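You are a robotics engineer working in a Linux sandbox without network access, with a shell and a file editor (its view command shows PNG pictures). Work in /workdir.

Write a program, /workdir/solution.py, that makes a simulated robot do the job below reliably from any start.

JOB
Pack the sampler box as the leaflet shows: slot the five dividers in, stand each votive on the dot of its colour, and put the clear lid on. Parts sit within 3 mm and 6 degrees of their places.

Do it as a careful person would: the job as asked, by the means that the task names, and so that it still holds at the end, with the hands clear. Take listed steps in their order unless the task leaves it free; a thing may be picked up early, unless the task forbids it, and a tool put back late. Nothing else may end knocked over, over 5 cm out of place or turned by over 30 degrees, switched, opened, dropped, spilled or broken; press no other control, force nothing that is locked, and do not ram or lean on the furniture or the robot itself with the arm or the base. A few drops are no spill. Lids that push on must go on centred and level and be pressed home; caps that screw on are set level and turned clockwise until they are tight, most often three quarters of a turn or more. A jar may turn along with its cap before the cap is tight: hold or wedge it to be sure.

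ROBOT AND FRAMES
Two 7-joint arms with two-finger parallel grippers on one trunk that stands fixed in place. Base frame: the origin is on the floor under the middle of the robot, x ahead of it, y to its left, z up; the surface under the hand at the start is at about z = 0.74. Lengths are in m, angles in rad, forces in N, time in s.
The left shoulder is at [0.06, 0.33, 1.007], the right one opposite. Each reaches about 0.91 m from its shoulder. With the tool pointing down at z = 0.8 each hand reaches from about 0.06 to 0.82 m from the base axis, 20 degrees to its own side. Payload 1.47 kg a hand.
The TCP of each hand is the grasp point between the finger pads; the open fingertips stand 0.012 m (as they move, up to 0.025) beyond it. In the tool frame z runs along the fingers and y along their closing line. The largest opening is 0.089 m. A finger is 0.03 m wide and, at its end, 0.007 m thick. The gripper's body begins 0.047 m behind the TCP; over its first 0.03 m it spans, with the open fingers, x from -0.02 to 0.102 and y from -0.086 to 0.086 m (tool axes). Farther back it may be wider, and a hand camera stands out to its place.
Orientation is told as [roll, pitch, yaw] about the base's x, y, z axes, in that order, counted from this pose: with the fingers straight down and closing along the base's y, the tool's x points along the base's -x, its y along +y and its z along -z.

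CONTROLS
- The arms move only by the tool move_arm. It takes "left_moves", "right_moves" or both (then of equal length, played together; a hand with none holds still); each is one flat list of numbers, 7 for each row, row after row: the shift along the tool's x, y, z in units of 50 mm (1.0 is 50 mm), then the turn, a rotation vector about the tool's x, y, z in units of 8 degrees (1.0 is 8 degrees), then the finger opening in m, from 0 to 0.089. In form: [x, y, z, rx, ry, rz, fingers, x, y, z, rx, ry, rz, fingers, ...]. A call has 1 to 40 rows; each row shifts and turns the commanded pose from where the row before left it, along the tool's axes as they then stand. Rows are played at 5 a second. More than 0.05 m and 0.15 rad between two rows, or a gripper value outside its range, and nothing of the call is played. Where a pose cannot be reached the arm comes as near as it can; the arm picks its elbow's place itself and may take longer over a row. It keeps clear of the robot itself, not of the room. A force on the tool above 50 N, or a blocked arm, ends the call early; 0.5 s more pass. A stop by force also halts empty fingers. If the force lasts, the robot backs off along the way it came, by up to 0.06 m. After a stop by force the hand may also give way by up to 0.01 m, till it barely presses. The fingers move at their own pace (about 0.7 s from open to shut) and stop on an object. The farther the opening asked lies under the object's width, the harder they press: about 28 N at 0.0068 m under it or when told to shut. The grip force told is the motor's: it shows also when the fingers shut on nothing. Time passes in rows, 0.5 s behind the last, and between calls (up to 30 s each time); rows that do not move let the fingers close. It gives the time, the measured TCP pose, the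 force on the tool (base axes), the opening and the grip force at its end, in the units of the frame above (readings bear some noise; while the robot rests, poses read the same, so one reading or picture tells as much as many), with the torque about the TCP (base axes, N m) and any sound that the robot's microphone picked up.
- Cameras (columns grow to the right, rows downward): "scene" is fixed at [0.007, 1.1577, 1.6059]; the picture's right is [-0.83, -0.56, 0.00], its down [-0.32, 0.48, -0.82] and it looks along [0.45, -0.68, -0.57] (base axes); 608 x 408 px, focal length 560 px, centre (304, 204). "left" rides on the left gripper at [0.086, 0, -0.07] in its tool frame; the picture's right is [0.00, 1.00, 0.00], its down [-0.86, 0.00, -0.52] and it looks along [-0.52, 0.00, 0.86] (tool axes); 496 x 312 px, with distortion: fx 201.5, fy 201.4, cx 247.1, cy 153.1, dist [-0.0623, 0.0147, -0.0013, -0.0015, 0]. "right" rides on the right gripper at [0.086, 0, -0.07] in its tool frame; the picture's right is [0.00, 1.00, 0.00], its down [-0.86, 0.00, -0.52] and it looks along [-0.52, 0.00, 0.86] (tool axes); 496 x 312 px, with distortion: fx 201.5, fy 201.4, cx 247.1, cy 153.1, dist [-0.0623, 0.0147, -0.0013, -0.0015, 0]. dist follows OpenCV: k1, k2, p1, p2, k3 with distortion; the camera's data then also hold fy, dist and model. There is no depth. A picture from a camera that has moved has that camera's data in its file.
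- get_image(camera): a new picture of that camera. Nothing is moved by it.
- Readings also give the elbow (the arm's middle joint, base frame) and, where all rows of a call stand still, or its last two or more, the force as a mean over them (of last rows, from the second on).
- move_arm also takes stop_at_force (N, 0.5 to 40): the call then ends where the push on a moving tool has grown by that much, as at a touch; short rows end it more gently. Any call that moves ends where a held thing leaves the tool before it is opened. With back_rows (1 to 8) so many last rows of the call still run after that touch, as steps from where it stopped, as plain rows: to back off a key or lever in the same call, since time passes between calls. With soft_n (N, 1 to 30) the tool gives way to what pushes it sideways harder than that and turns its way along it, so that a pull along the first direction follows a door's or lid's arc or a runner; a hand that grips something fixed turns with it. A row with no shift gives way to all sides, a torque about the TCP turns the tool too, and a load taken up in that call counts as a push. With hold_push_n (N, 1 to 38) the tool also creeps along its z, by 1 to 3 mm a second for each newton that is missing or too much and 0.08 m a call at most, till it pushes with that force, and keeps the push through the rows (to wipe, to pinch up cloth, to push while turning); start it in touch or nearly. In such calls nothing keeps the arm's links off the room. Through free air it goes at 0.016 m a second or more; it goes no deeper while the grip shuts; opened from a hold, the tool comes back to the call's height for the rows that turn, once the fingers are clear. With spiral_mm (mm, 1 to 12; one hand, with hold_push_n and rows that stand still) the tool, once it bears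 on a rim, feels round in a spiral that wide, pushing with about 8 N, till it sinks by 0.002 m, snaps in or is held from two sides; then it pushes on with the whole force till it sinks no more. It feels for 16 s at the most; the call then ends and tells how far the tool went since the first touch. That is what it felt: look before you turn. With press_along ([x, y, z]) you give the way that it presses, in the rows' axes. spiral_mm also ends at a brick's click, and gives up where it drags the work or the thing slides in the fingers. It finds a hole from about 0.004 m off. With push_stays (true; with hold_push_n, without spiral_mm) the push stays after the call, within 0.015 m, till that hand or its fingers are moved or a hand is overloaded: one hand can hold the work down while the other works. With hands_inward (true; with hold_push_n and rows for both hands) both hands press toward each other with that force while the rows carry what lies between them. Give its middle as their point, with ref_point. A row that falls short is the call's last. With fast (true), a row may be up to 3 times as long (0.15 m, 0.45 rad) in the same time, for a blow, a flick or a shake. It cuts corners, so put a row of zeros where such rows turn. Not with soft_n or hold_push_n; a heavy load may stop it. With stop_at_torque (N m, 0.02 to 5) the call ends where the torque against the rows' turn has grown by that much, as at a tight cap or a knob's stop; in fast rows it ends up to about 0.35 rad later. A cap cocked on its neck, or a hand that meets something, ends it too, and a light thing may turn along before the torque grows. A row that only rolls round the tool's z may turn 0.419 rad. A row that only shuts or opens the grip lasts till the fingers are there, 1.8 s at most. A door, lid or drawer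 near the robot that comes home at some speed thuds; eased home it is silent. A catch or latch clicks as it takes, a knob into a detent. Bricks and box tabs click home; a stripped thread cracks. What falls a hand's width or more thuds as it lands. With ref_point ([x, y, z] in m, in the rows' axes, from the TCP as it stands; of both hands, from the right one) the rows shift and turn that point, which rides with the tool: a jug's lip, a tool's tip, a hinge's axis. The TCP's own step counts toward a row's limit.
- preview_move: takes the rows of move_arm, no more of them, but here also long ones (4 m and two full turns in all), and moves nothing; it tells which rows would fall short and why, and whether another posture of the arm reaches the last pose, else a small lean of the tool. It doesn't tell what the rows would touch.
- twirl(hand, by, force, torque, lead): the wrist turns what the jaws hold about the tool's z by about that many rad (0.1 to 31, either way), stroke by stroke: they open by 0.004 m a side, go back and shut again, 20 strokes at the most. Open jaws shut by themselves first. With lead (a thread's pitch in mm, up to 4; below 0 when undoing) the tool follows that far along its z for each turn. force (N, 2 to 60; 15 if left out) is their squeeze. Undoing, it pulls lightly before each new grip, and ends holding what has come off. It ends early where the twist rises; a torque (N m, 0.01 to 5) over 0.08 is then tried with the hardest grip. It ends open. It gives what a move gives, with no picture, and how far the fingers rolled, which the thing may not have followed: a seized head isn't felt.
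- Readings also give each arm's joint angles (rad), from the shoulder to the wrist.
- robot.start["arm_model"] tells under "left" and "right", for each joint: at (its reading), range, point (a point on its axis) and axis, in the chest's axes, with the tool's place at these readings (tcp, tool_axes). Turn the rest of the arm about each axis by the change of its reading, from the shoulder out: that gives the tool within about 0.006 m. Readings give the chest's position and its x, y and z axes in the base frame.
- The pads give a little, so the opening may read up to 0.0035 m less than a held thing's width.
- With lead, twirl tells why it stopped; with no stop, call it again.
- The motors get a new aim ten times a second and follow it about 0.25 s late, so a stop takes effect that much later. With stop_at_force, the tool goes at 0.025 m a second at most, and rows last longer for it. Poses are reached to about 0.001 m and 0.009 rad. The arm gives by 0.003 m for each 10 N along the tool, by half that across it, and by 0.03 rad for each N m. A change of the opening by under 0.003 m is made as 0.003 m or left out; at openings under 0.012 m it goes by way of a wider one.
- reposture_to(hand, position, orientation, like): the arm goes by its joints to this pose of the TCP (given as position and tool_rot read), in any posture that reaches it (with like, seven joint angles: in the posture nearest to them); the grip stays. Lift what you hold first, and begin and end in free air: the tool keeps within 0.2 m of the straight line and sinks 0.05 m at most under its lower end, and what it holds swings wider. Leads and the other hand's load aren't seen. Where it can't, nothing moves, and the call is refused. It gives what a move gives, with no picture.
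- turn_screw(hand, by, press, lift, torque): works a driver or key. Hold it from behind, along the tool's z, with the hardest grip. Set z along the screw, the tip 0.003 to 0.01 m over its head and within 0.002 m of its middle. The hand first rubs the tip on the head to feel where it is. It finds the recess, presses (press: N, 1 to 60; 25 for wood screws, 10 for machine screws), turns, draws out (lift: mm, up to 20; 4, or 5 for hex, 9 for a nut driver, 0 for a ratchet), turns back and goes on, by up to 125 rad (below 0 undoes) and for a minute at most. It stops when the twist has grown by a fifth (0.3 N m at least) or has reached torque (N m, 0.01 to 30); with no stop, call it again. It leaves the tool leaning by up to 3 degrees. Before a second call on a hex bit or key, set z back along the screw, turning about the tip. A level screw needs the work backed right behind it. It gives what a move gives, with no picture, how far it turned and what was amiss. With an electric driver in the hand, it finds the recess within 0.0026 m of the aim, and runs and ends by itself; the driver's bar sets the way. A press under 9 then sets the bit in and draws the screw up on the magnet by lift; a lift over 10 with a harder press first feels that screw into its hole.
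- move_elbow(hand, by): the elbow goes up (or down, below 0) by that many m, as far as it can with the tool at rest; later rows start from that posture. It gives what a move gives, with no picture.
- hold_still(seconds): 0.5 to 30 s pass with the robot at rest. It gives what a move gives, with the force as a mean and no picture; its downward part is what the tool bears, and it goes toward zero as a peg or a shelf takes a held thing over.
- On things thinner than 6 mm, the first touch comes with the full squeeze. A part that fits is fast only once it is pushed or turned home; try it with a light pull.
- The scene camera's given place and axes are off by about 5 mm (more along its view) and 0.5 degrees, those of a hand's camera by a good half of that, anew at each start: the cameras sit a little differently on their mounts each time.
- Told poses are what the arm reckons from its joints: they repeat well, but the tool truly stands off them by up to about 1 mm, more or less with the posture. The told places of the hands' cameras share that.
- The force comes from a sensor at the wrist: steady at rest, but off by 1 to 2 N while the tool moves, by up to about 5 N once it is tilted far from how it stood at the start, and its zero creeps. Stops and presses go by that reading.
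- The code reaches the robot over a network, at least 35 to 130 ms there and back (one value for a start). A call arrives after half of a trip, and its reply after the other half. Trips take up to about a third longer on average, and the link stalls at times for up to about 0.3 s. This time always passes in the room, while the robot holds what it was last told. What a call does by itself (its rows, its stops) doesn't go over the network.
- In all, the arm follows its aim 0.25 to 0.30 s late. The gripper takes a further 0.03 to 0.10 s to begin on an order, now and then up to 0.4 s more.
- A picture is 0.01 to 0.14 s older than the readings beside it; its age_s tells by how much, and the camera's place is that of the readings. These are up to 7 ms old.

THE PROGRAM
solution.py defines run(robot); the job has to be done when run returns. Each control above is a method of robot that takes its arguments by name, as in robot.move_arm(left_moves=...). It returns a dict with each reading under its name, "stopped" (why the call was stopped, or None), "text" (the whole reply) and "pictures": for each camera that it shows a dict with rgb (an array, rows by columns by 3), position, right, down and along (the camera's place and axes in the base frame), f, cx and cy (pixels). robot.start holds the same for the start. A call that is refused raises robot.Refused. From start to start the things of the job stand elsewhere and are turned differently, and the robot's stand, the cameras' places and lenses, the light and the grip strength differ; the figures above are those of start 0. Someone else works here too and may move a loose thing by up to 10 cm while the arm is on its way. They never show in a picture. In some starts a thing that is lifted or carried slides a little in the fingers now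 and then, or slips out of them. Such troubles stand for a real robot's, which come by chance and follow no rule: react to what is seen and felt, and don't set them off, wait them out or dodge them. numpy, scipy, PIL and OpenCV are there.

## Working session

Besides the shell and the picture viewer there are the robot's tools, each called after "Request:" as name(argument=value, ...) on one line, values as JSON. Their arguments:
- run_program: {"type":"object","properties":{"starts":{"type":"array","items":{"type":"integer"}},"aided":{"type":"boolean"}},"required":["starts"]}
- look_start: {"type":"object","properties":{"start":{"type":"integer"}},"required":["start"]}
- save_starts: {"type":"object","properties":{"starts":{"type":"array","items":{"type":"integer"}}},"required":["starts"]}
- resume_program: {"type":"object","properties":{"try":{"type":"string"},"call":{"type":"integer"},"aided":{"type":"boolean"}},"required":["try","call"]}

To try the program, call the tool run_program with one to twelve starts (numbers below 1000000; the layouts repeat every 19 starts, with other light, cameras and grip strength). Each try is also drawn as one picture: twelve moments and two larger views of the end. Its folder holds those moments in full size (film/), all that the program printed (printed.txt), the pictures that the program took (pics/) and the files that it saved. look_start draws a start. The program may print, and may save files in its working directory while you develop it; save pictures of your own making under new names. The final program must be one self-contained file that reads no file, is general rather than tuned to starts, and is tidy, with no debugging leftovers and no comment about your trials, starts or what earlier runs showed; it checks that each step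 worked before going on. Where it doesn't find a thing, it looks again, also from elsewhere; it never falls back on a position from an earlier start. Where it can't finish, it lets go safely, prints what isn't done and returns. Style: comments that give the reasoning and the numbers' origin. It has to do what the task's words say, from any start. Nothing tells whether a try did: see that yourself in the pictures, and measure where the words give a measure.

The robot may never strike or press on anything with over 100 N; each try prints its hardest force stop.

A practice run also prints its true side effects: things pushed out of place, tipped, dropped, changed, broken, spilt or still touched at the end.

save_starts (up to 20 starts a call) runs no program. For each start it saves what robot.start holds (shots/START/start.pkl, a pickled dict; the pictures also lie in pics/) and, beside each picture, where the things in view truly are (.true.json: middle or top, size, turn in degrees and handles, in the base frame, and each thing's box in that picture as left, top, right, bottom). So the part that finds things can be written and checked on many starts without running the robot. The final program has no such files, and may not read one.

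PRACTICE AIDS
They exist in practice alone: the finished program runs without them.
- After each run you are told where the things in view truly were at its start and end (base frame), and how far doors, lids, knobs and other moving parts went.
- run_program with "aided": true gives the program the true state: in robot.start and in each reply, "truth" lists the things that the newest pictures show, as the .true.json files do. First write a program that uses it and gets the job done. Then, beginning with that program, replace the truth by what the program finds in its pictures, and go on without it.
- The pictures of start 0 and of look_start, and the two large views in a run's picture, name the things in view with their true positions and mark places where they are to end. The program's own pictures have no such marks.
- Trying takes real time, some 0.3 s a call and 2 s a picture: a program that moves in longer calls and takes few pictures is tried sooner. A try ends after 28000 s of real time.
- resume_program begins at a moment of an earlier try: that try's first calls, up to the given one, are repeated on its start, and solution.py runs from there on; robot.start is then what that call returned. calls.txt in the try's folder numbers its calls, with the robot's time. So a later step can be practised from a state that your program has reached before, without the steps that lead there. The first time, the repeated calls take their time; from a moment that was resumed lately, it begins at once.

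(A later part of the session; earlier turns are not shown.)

View /workdir/v/ends051.png

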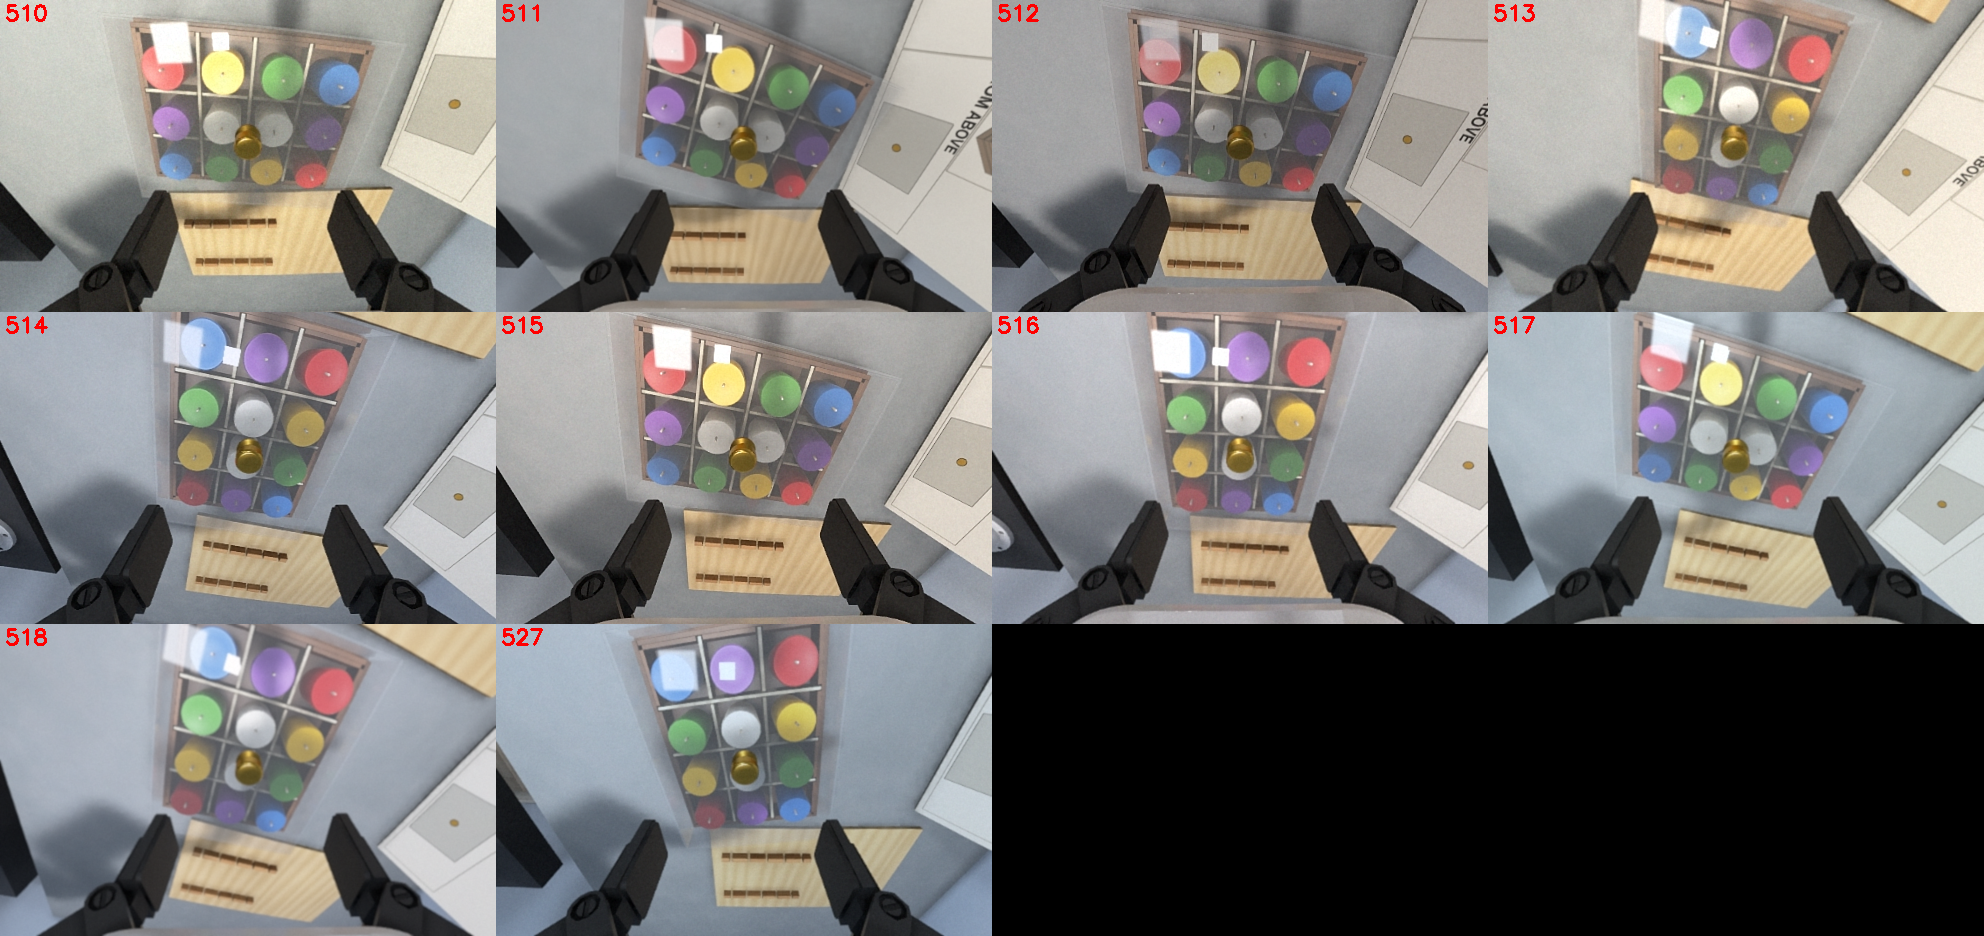

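Request:
run_program(starts=[519,520,521,522,523,524,525,526,528,546])

```text
start 519: the program ran to its end; ended at 766 s after 371 calls; force stops 0; side effects: none; picture: runs/052_start519/film.png
truly, at the start (base frame, m): sampler box middle [0.626, 0.035, 0.757], turned -94.0 degrees; long divider middle [0.67, -0.228, 0.762], turned -90.0 degrees; long divider middle [0.639, -0.228, 0.762], turned -90.0 degrees; short divider middle [0.608, -0.228, 0.762], turned -90.0 degrees; short divider middle [0.577, -0.228, 0.762], turned -90.0 degrees; short divider middle [0.546, -0.227, 0.762], turned -90.0 degrees; votive middle [0.626, 0.37, 0.773], turned -90.0 degrees; votive middle [0.693, 0.236, 0.773], turned -90.0 degrees; votive middle [0.559, 0.303, 0.773], turned -90.0 degrees; votive middle [0.693, 0.37, 0.773], turned -90.0 degrees; votive middle [0.779, 0.24, 0.773], turned -116.0 degrees; votive middle [0.626, 0.303, 0.773], turned -90.0 degrees; votive middle [0.817, 0.474, 0.765], turned 143.0 degrees; votive middle [0.559, 0.236, 0.773], turned -90.0 degrees; votive middle [0.693, 0.303, 0.773], turned -90.0 degrees; votive middle [0.559, 0.37, 0.773], turned -90.0 degrees
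truly, at the end (base frame, m): sampler box middle [0.626, 0.035, 0.757], turned -94.0 degrees; long divider middle [0.6, 0.036, 0.761], turned 86.0 degrees; long divider middle [0.652, 0.033, 0.761], turned 86.0 degrees; short divider middle [0.629, 0.087, 0.761], turned -4.0 degrees; short divider middle [0.626, 0.035, 0.761], turned -4.0 degrees; short divider middle [0.623, -0.017, 0.761], turned -4.0 degrees; votive middle [0.568, -0.04, 0.772], turned -126.0 degrees; votive middle [0.68, 0.057, 0.772], turned -159.0 degrees; votive middle [0.676, 0.004, 0.772], turned -39.0 degrees; votive middle [0.579, 0.115, 0.772], turned -142.0 degrees; votive middle [0.631, 0.112, 0.772], turned -152.0 degrees; votive middle [0.625, 0.008, 0.772], turned -138.0 degrees; votive middle [0.629, 0.06, 0.772], turned 82.0 degrees; votive middle [0.621, -0.043, 0.772], turned -114.0 degrees; votive middle [0.672, -0.047, 0.772], turned -120.0 degrees; votive middle [0.576, 0.064, 0.772], turned -141.0 degrees
The box is packed and closed.

start 520: the program ran to its end; ended at 1215 s after 540 calls; force stops 0; side effects: none; picture: runs/052_start520/film.png
truly, at the start (base frame, m): sampler box middle [0.584, 0.034, 0.757], turned -176.0 degrees; long divider middle [0.669, -0.223, 0.762], turned -90.0 degrees; long divider middle [0.638, -0.223, 0.762], turned -90.0 degrees; short divider middle [0.607, -0.223, 0.762], turned -90.0 degrees; short divider middle [0.576, -0.223, 0.762], turned -90.0 degrees; short divider middle [0.545, -0.223, 0.762], turned -90.0 degrees; votive middle [0.626, 0.37, 0.773], turned -90.0 degrees; votive middle [0.693, 0.236, 0.773], turned -90.0 degrees; votive middle [0.559, 0.303, 0.773], turned -90.0 degrees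; votive middle [0.693, 0.37, 0.773], turned -90.0 degrees; votive middle [0.818, 0.232, 0.769], turned 0.0 degrees; votive middle [0.626, 0.303, 0.773], turned -90.0 degrees; votive middle [0.793, 0.327, 0.773], turned 38.0 degrees; votive middle [0.559, 0.236, 0.773], turned -90.0 degrees; votive middle [0.693, 0.303, 0.773], turned -90.0 degrees; votive middle [0.559, 0.37, 0.773], turned -90.0 degrees
truly, at the end (base frame, m): sampler box middle [0.584, 0.035, 0.757], turned -176.0 degrees; long divider middle [0.583, 0.061, 0.761], turned 4.0 degrees; long divider middle [0.586, 0.009, 0.761], turned 4.0 degrees; short divider middle [0.636, 0.039, 0.761], turned -86.0 degrees; short divider middle [0.585, 0.035, 0.761], turned 94.0 degrees; short divider middle [0.533, 0.032, 0.761], turned 94.0 degrees; votive middle [0.666, -0.012, 0.772], turned -120.0 degrees; votive middle [0.555, 0.085, 0.772], turned -5.0 degrees; votive middle [0.562, -0.019, 0.772], turned -105.0 degrees; votive middle [0.658, 0.092, 0.772], turned -90.0 degrees; votive middle [0.661, 0.04, 0.772], turned 169.0 degrees; votive middle [0.559, 0.034, 0.772], turned 142.0 degrees; votive middle [0.61, 0.037, 0.772], turned -58.0 degrees; votive middle [0.507, 0.03, 0.772], turned -126.0 degrees; votive middle [0.51, -0.022, 0.772], turned -99.0 degrees; votive middle [0.606, 0.089, 0.772], turned -96.0 degrees
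stand votive 8 (purple) on its dot: the fingers met something on the way down
stand votive 8 (purple) on its dot: the left arm: stopped in row 8 (left hand): the held thing left the tool; the commanded pose is now the measured one
The box is packed and closed.

start 521: the program ran to its end; ended at 1082 s after 489 calls; force stops 0; side effects: none; picture: runs/052_start521/film.png
truly, at the start (base frame, m): sampler box middle [0.555, -0.045, 0.757], turned -79.0 degrees; long divider middle [0.619, -0.323, 0.762], turned -90.0 degrees; long divider middle [0.588, -0.323, 0.762], turned -90.0 degrees; short divider middle [0.557, -0.323, 0.762], turned -90.0 degrees; short divider middle [0.526, -0.323, 0.762], turned -90.0 degrees; short divider middle [0.495, -0.323, 0.762], turned -90.0 degrees; votive middle [0.577, 0.27, 0.773], turned -90.0 degrees; votive middle [0.646, 0.126, 0.773], turned 96.0 degrees; votive middle [0.51, 0.203, 0.773], turned -90.0 degrees; votive middle [0.644, 0.27, 0.773], turned -90.0 degrees; votive middle [0.711, 0.136, 0.773], turned -90.0 degrees; votive middle [0.577, 0.203, 0.773], turned -90.0 degrees; votive middle [0.74, 0.296, 0.773], turned -81.0 degrees; votive middle [0.51, 0.136, 0.773], turned -90.0 degrees; votive middle [0.644, 0.203, 0.773], turned -90.0 degrees; votive middle [0.51, 0.27, 0.773], turned -90.0 degrees
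truly, at the end (base frame, m): sampler box middle [0.555, -0.046, 0.757], turned -79.0 degrees; long divider middle [0.529, -0.051, 0.761], turned 101.0 degrees; long divider middle [0.58, -0.041, 0.761], turned 101.0 degrees; short divider middle [0.545, 0.005, 0.761], turned -169.0 degrees; short divider middle [0.555, -0.046, 0.761], turned 11.0 degrees; short divider middle [0.564, -0.097, 0.761], turned 11.0 degrees; votive middle [0.519, -0.133, 0.772], turned -97.0 degrees; votive middle [0.601, -0.011, 0.772], turned 75.0 degrees; votive middle [0.61, -0.062, 0.772], turned -120.0 degrees; votive middle [0.49, 0.021, 0.772], turned -120.0 degrees; votive middle [0.542, 0.03, 0.772], turned -105.0 degrees; votive middle [0.56, -0.071, 0.772], turned 159.0 degrees; votive middle [0.55, -0.021, 0.772], turned -112.0 degrees; votive middle [0.569, -0.121, 0.772], turned -96.0 degrees; votive middle [0.621, -0.113, 0.772], turned -127.0 degrees; votive middle [0.498, -0.03, 0.772], turned -112.0 degrees
slot in divider 5: the right arm: stopped in row 7 (right hand): the held thing left the tool; the commanded pose is now the measured one
slot in divider 5: the right arm: stopped in row 7 (right hand): the held thing left the tool; the commanded pose is now the measured one
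The box is packed and closed.

start 522: the program ran to its end; ended at 879 s after 423 calls; force stops 0; side effects: none; picture: runs/052_start522/film.png
truly, at the start (base frame, m): sampler box middle [0.58, -0.055, 0.757], turned 163.0 degrees; long divider middle [0.62, -0.364, 0.762], turned -102.0 degrees; long divider middle [0.589, -0.357, 0.762], turned -102.0 degrees; short divider middle [0.559, -0.351, 0.762], turned -102.0 degrees; short divider middle [0.529, -0.344, 0.762], turned -102.0 degrees; short divider middle [0.498, -0.338, 0.762], turned -102.0 degrees; votive middle [0.576, 0.27, 0.773], turned -90.0 degrees; votive middle [0.697, 0.348, 0.765], turned 74.0 degrees; votive middle [0.509, 0.203, 0.773], turned -90.0 degrees; votive middle [0.643, 0.27, 0.773], turned -90.0 degrees; votive middle [0.71, 0.136, 0.773], turned -90.0 degrees; votive middle [0.576, 0.203, 0.773], turned -90.0 degrees; votive middle [0.857, 0.299, 0.765], turned 168.0 degrees; votive middle [0.509, 0.136, 0.773], turned -90.0 degrees; votive middle [0.643, 0.203, 0.773], turned -90.0 degrees; votive middle [0.509, 0.27, 0.773], turned -90.0 degrees
truly, at the end (base frame, m): sampler box middle [0.581, -0.056, 0.757], turned 164.0 degrees; long divider middle [0.574, -0.081, 0.761], turned -16.0 degrees; long divider middle [0.588, -0.031, 0.761], turned -16.0 degrees; short divider middle [0.531, -0.041, 0.761], turned 74.0 degrees; short divider middle [0.581, -0.056, 0.761], turned 74.0 degrees; short divider middle [0.631, -0.07, 0.761], turned 74.0 degrees; votive middle [0.522, 0.016, 0.772], turned -114.0 degrees; votive middle [0.592, -0.113, 0.772], turned 12.0 degrees; votive middle [0.621, -0.013, 0.772], turned -105.0 degrees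; votive middle [0.492, -0.083, 0.772], turned -45.0 degrees; votive middle [0.656, -0.078, 0.772], turned -130.0 degrees; votive middle [0.607, -0.064, 0.772], turned -45.0 degrees; votive middle [0.556, -0.049, 0.772], turned -115.0 degrees; votive middle [0.506, -0.034, 0.772], turned -39.0 degrees; votive middle [0.671, -0.028, 0.772], turned -93.0 degrees; votive middle [0.542, -0.097, 0.772], turned 129.0 degrees
The box is packed and closed.

start 523: the program ran to its end; ended at 842 s after 413 calls; force stops 0; side effects: none; picture: runs/052_start523/film.png
truly, at the start (base frame, m): sampler box middle [0.522, -0.132, 0.757], turned 3.0 degrees; long divider middle [0.619, -0.373, 0.762], turned -90.0 degrees; long divider middle [0.588, -0.373, 0.762], turned -90.0 degrees; short divider middle [0.557, -0.373, 0.762], turned -90.0 degrees; short divider middle [0.526, -0.373, 0.762], turned -90.0 degrees; short divider middle [0.495, -0.373, 0.762], turned -90.0 degrees; votive middle [0.576, 0.22, 0.773], turned -90.0 degrees; votive middle [0.643, 0.086, 0.773], turned -90.0 degrees; votive middle [0.509, 0.153, 0.773], turned -90.0 degrees; votive middle [0.643, 0.22, 0.773], turned -90.0 degrees; votive middle [0.701, 0.068, 0.773], turned 90.0 degrees; votive middle [0.576, 0.153, 0.773], turned -90.0 degrees; votive middle [0.87, 0.295, 0.765], turned 122.0 degrees; votive middle [0.509, 0.086, 0.773], turned -90.0 degrees; votive middle [0.643, 0.153, 0.773], turned -90.0 degrees; votive middle [0.509, 0.22, 0.773], turned -90.0 degrees
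truly, at the end (base frame, m): sampler box middle [0.522, -0.132, 0.757], turned 3.0 degrees; long divider middle [0.521, -0.106, 0.761], turned 3.0 degrees; long divider middle [0.523, -0.158, 0.761], turned 3.0 degrees; short divider middle [0.574, -0.129, 0.761], turned -87.0 degrees; short divider middle [0.522, -0.132, 0.761], turned -87.0 degrees; short divider middle [0.47, -0.135, 0.761], turned -87.0 degrees; votive middle [0.441, -0.084, 0.772], turned -127.0 degrees; votive middle [0.551, -0.184, 0.772], turned -63.0 degrees; votive middle [0.499, -0.186, 0.772], turned -109.0 degrees; votive middle [0.597, -0.077, 0.772], turned 150.0 degrees; votive middle [0.599, -0.128, 0.772], turned 75.0 degrees; votive middle [0.496, -0.134, 0.772], turned -117.0 degrees; votive middle [0.548, -0.131, 0.772], turned -20.0 degrees; votive middle [0.444, -0.135, 0.772], turned -111.0 degrees; votive middle [0.447, -0.188, 0.772], turned -126.0 degrees; votive middle [0.546, -0.078, 0.772], turned 149.0 degrees
The box is packed and closed.

start 524: the program ran to its end; ended at 897 s after 442 calls; force stops 0; side effects: none; picture: runs/052_start524/film.png
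truly, at the start (base frame, m): sampler box middle [0.558, -0.056, 0.757], turned -90.0 degrees; long divider middle [0.619, -0.323, 0.762], turned -90.0 degrees; long divider middle [0.588, -0.323, 0.762], turned -90.0 degrees; short divider middle [0.557, -0.323, 0.762], turned -90.0 degrees; short divider middle [0.526, -0.323, 0.762], turned -90.0 degrees; short divider middle [0.495, -0.323, 0.762], turned -90.0 degrees; votive middle [0.577, 0.27, 0.773], turned -90.0 degrees; votive middle [0.658, 0.344, 0.765], turned -76.0 degrees; votive middle [0.51, 0.203, 0.773], turned -90.0 degrees; votive middle [0.644, 0.27, 0.773], turned -90.0 degrees; votive middle [0.711, 0.136, 0.773], turned -90.0 degrees; votive middle [0.577, 0.203, 0.773], turned -90.0 degrees; votive middle [0.805, 0.355, 0.765], turned -18.0 degrees; votive middle [0.51, 0.136, 0.773], turned -90.0 degrees; votive middle [0.644, 0.203, 0.773], turned -90.0 degrees; votive middle [0.51, 0.27, 0.773], turned -90.0 degrees
truly, at the end (base frame, m): sampler box middle [0.559, -0.056, 0.757], turned -89.0 degrees; long divider middle [0.533, -0.057, 0.761], turned -89.0 degrees; long divider middle [0.585, -0.056, 0.761], turned -89.0 degrees; short divider middle [0.558, -0.004, 0.761], turned 1.0 degrees; short divider middle [0.558, -0.056, 0.761], turned 1.0 degrees; short divider middle [0.559, -0.108, 0.761], turned 1.0 degrees; votive middle [0.508, -0.135, 0.772], turned -122.0 degrees; votive middle [0.507, -0.083, 0.772], turned -121.0 degrees; votive middle [0.611, -0.081, 0.772], turned -126.0 degrees; votive middle [0.506, 0.021, 0.772], turned -126.0 degrees; votive middle [0.559, 0.021, 0.772], turned -118.0 degrees; votive middle [0.559, -0.082, 0.772], turned -120.0 degrees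; votive middle [0.558, -0.031, 0.772], turned -51.0 degrees; votive middle [0.56, -0.134, 0.772], turned -97.0 degrees; votive middle [0.611, -0.133, 0.772], turned -103.0 degrees; votive middle [0.507, -0.031, 0.772], turned -126.0 degrees
The box is packed and closed.

start 525: the program ran to its end; ended at 980 s after 452 calls; force stops 0; side effects: none; picture: runs/052_start525/film.png
truly, at the start (base frame, m): sampler box middle [0.596, -0.088, 0.757], turned -10.0 degrees; long divider middle [0.669, -0.373, 0.762], turned -90.0 degrees; long divider middle [0.638, -0.373, 0.762], turned -90.0 degrees; short divider middle [0.607, -0.373, 0.762], turned -90.0 degrees; short divider middle [0.576, -0.373, 0.762], turned -90.0 degrees; short divider middle [0.545, -0.373, 0.762], turned -90.0 degrees; votive middle [0.626, 0.22, 0.773], turned -90.0 degrees; votive middle [0.732, 0.073, 0.773], turned 5.0 degrees; votive middle [0.559, 0.153, 0.773], turned -90.0 degrees; votive middle [0.693, 0.22, 0.773], turned -90.0 degrees; votive middle [0.877, 0.268, 0.765], turned 13.0 degrees; votive middle [0.626, 0.153, 0.773], turned -90.0 degrees; votive middle [0.769, 0.335, 0.765], turned 81.0 degrees; votive middle [0.559, 0.086, 0.773], turned -90.0 degrees; votive middle [0.693, 0.153, 0.773], turned -90.0 degrees; votive middle [0.559, 0.22, 0.773], turned -90.0 degrees
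truly, at the end (base frame, m): sampler box middle [0.597, -0.087, 0.757], turned -10.0 degrees; long divider middle [0.592, -0.113, 0.761], turned -10.0 degrees; long divider middle [0.601, -0.062, 0.761], turned -10.0 degrees; short divider middle [0.546, -0.079, 0.761], turned 81.0 degrees; short divider middle [0.597, -0.087, 0.761], turned 80.0 degrees; short divider middle [0.648, -0.096, 0.761], turned 80.0 degrees; votive middle [0.53, -0.023, 0.772], turned -102.0 degrees; votive middle [0.614, -0.143, 0.772], turned -10.0 degrees; votive middle [0.632, -0.04, 0.772], turned -108.0 degrees; votive middle [0.511, -0.124, 0.772], turned -132.0 degrees; votive middle [0.52, -0.074, 0.772], turned 17.0 degrees; votive middle [0.623, -0.092, 0.772], turned -39.0 degrees; votive middle [0.571, -0.083, 0.772], turned 114.0 degrees; votive middle [0.674, -0.1, 0.772], turned -87.0 degrees; votive middle [0.682, -0.049, 0.772], turned -84.0 degrees; votive middle [0.562, -0.134, 0.772], turned -12.0 degrees
The box is packed and closed.

start 526: the program ran to its end; ended at 762 s after 375 calls; force stops 0; side effects: none; picture: runs/052_start526/film.png
truly, at the start (base frame, m): sampler box middle [0.497, 0.058, 0.757], turned 163.0 degrees; long divider middle [0.619, -0.223, 0.762], turned -90.0 degrees; long divider middle [0.588, -0.223, 0.762], turned -90.0 degrees; short divider middle [0.557, -0.223, 0.762], turned -90.0 degrees; short divider middle [0.526, -0.223, 0.762], turned -90.0 degrees; short divider middle [0.495, -0.223, 0.762], turned -90.0 degrees; votive middle [0.576, 0.37, 0.773], turned -90.0 degrees; votive middle [0.643, 0.236, 0.773], turned -90.0 degrees; votive middle [0.509, 0.303, 0.773], turned -90.0 degrees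; votive middle [0.643, 0.37, 0.773], turned -90.0 degrees; votive middle [0.726, 0.22, 0.773], turned 131.0 degrees; votive middle [0.576, 0.303, 0.773], turned -90.0 degrees; votive middle [0.654, 0.455, 0.765], turned 70.0 degrees; votive middle [0.509, 0.236, 0.773], turned -90.0 degrees; votive middle [0.643, 0.303, 0.773], turned -90.0 degrees; votive middle [0.509, 0.37, 0.773], turned -90.0 degrees
truly, at the end (base frame, m): sampler box middle [0.498, 0.059, 0.757], turned 163.0 degrees; long divider middle [0.49, 0.034, 0.761], turned -17.0 degrees; long divider middle [0.505, 0.083, 0.761], turned -17.0 degrees; short divider middle [0.448, 0.074, 0.761], turned 73.0 degrees; short divider middle [0.498, 0.058, 0.761], turned 73.0 degrees; short divider middle [0.547, 0.044, 0.761], turned 73.0 degrees; votive middle [0.438, 0.129, 0.772], turned -93.0 degrees; votive middle [0.507, 0.0, 0.772], turned -143.0 degrees; votive middle [0.538, 0.1, 0.772], turned -114.0 degrees; votive middle [0.408, 0.031, 0.772], turned -66.0 degrees; votive middle [0.424, 0.08, 0.772], turned 60.0 degrees; votive middle [0.522, 0.051, 0.772], turned -57.0 degrees; votive middle [0.473, 0.065, 0.772], turned -5.0 degrees; votive middle [0.573, 0.035, 0.772], turned -147.0 degrees; votive middle [0.587, 0.085, 0.772], turned -111.0 degrees; votive middle [0.457, 0.016, 0.772], turned 162.0 degrees
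The box is packed and closed.

start 528: the program ran to its end; ended at 906 s after 450 calls; force stops 0; side effects: none; picture: runs/052_start528/film.png
truly, at the start (base frame, m): sampler box middle [0.552, -0.137, 0.757], turned 177.0 degrees; long divider middle [0.669, -0.423, 0.762], turned -90.0 degrees; long divider middle [0.638, -0.423, 0.762], turned -90.0 degrees; short divider middle [0.607, -0.423, 0.762], turned -90.0 degrees; short divider middle [0.576, -0.423, 0.762], turned -90.0 degrees; short divider middle [0.545, -0.423, 0.762], turned -90.0 degrees; votive middle [0.626, 0.17, 0.773], turned -90.0 degrees; votive middle [0.693, 0.036, 0.773], turned -90.0 degrees; votive middle [0.559, 0.103, 0.773], turned -90.0 degrees; votive middle [0.693, 0.17, 0.773], turned -90.0 degrees; votive middle [0.76, 0.057, 0.773], turned 54.0 degrees; votive middle [0.626, 0.103, 0.773], turned -90.0 degrees; votive middle [0.666, 0.29, 0.765], turned 32.0 degrees; votive middle [0.559, 0.036, 0.773], turned -90.0 degrees; votive middle [0.693, 0.103, 0.773], turned -90.0 degrees; votive middle [0.559, 0.17, 0.773], turned -90.0 degrees
truly, at the end (base frame, m): sampler box middle [0.553, -0.137, 0.757], turned 177.0 degrees; long divider middle [0.552, -0.163, 0.761], turned -3.0 degrees; long divider middle [0.554, -0.111, 0.761], turned -3.0 degrees; short divider middle [0.501, -0.135, 0.761], turned -93.0 degrees; short divider middle [0.553, -0.137, 0.761], turned -93.0 degrees; short divider middle [0.605, -0.139, 0.761], turned -93.0 degrees; votive middle [0.479, -0.082, 0.772], turned -93.0 degrees; votive middle [0.531, -0.084, 0.772], turned -72.0 degrees; votive middle [0.582, -0.086, 0.772], turned -111.0 degrees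; votive middle [0.474, -0.186, 0.772], turned -36.0 degrees; votive middle [0.476, -0.133, 0.772], turned 117.0 degrees; votive middle [0.58, -0.139, 0.772], turned -27.0 degrees; votive middle [0.528, -0.136, 0.772], turned 77.0 degrees; votive middle [0.632, -0.141, 0.772], turned -117.0 degrees; votive middle [0.634, -0.09, 0.772], turned -27.0 degrees; votive middle [0.525, -0.188, 0.772], turned -93.0 degrees
stand votive 1 (blue) on its dot: the fingers did not find the part
stand votive 3 (yellow) on its dot: there is no longer room round the votive
The box is packed and closed.

start 546: the program ran to its end; ended at 1001 s after 417 calls; force stops 0; side effects: none; picture: runs/052_start546/film.png
truly, at the start (base frame, m): sampler box middle [0.612, -0.098, 0.757], turned -81.0 degrees; long divider middle [0.719, -0.373, 0.762], turned -90.0 degrees; long divider middle [0.688, -0.373, 0.762], turned -90.0 degrees; short divider middle [0.657, -0.373, 0.762], turned -90.0 degrees; short divider middle [0.626, -0.373, 0.762], turned -90.0 degrees; short divider middle [0.595, -0.373, 0.762], turned -90.0 degrees; votive middle [0.676, 0.22, 0.773], turned -90.0 degrees; votive middle [0.904, 0.276, 0.765], turned 71.0 degrees; votive middle [0.609, 0.153, 0.773], turned -90.0 degrees; votive middle [0.743, 0.22, 0.773], turned -90.0 degrees; votive middle [0.76, 0.059, 0.773], turned 158.0 degrees; votive middle [0.676, 0.153, 0.773], turned -90.0 degrees; votive middle [0.654, 0.34, 0.765], turned 9.0 degrees; votive middle [0.609, 0.086, 0.773], turned -90.0 degrees; votive middle [0.743, 0.153, 0.773], turned -90.0 degrees; votive middle [0.609, 0.22, 0.773], turned -90.0 degrees
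truly, at the end (base frame, m): sampler box middle [0.614, -0.098, 0.757], turned -81.0 degrees; long divider middle [0.588, -0.102, 0.761], turned 99.0 degrees; long divider middle [0.64, -0.094, 0.761], turned 99.0 degrees; short divider middle [0.606, -0.046, 0.761], turned 9.0 degrees; short divider middle [0.614, -0.098, 0.761], turned 9.0 degrees; short divider middle [0.622, -0.149, 0.761], turned 9.0 degrees; votive middle [0.576, -0.183, 0.772], turned -99.0 degrees; votive middle [0.904, 0.276, 0.765], turned 71.0 degrees; votive middle [0.669, -0.116, 0.772], turned -87.0 degrees; votive middle [0.678, -0.167, 0.772], turned -147.0 degrees; votive middle [0.602, -0.021, 0.772], turned 143.0 degrees; votive middle [0.618, -0.124, 0.772], turned -165.0 degrees; votive middle [0.61, -0.072, 0.772], turned -30.0 degrees; votive middle [0.626, -0.175, 0.772], turned -108.0 degrees; votive middle [0.399, 0.149, 0.765], turned -90.0 degrees; votive middle [0.609, 0.22, 0.773], turned -90.0 degrees
stand votive 10 (yellow) on its dot: there is no longer room round the votive
stand votive 10 (yellow) on its dot: there is no longer room round the votive
stand votive 10 (yellow) on its dot: there is no longer room round the votive
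stand votive 10 (yellow) on its dot: there is no longer room round the votive
stand votive 10 (yellow) on its dot: there is no longer room round the votive
stand votive 10 (yellow) on its dot: there is no longer room round the votive
stand votive 10 (yellow) on its dot: there is no longer room round the votive
stand votive 10 (yellow) on its dot: there is no longer room round the votive
stand votive 10 (yellow) on its dot: there is no longer room round the votive
stand votive 10 (yellow) on its dot: there is no longer room round the votive
stand votive 10 (yellow) on its dot: there is no longer room round the votive
stand votive 10 (yellow) on its dot: there is no longer room round the votive
Not finished: could not stand votive 10 (yellow) on its dot. Dividers in: 5 of 5; votives on their dots: 9 of 12; lid not on.
```

```bash
cd /workdir; md5sum solution.py dev/final_v2.py; ls runs | tail -25; ls runs/052_start546; cat runs/052_start546/printed.txt | head -60
```

```text
853c505ef5875375b81ae96639f38626  solution.py
853c505ef5875375b81ae96639f38626  dev/final_v2.py
049_start443
049_start508
050_start130
050_start447
050_start508
051_start510
051_start511
051_start512
051_start513
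051_start514
051_start515
051_start516
051_start517
051_start518
051_start527
052_start519
052_start520
052_start521
052_start522
052_start523
052_start524
052_start525
052_start526
052_start528
052_start546
calls.txt
film
film.png
pics
printed.txt
solution.py
stand votive 10 (yellow) on its dot: there is no longer room round the votive
stand votive 10 (yellow) on its dot: there is no longer room round the votive
stand votive 10 (yellow) on its dot: there is no longer room round the votive
stand votive 10 (yellow) on its dot: there is no longer room round the votive
stand votive 10 (yellow) on its dot: there is no longer room round the votive
stand votive 10 (yellow) on its dot: there is no longer room round the votive
stand votive 10 (yellow) on its dot: there is no longer room round the votive
stand votive 10 (yellow) on its dot: there is no longer room round the votive
stand votive 10 (yellow) on its dot: there is no longer room round the votive
stand votive 10 (yellow) on its dot: there is no longer room round the votive
stand votive 10 (yellow) on its dot: there is no longer room round the votive
stand votive 10 (yellow) on its dot: there is no longer room round the votive
Not finished: could not stand votive 10 (yellow) on its dot. Dividers in: 5 of 5; votives on their dots: 9 of 12; lid not on.
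```

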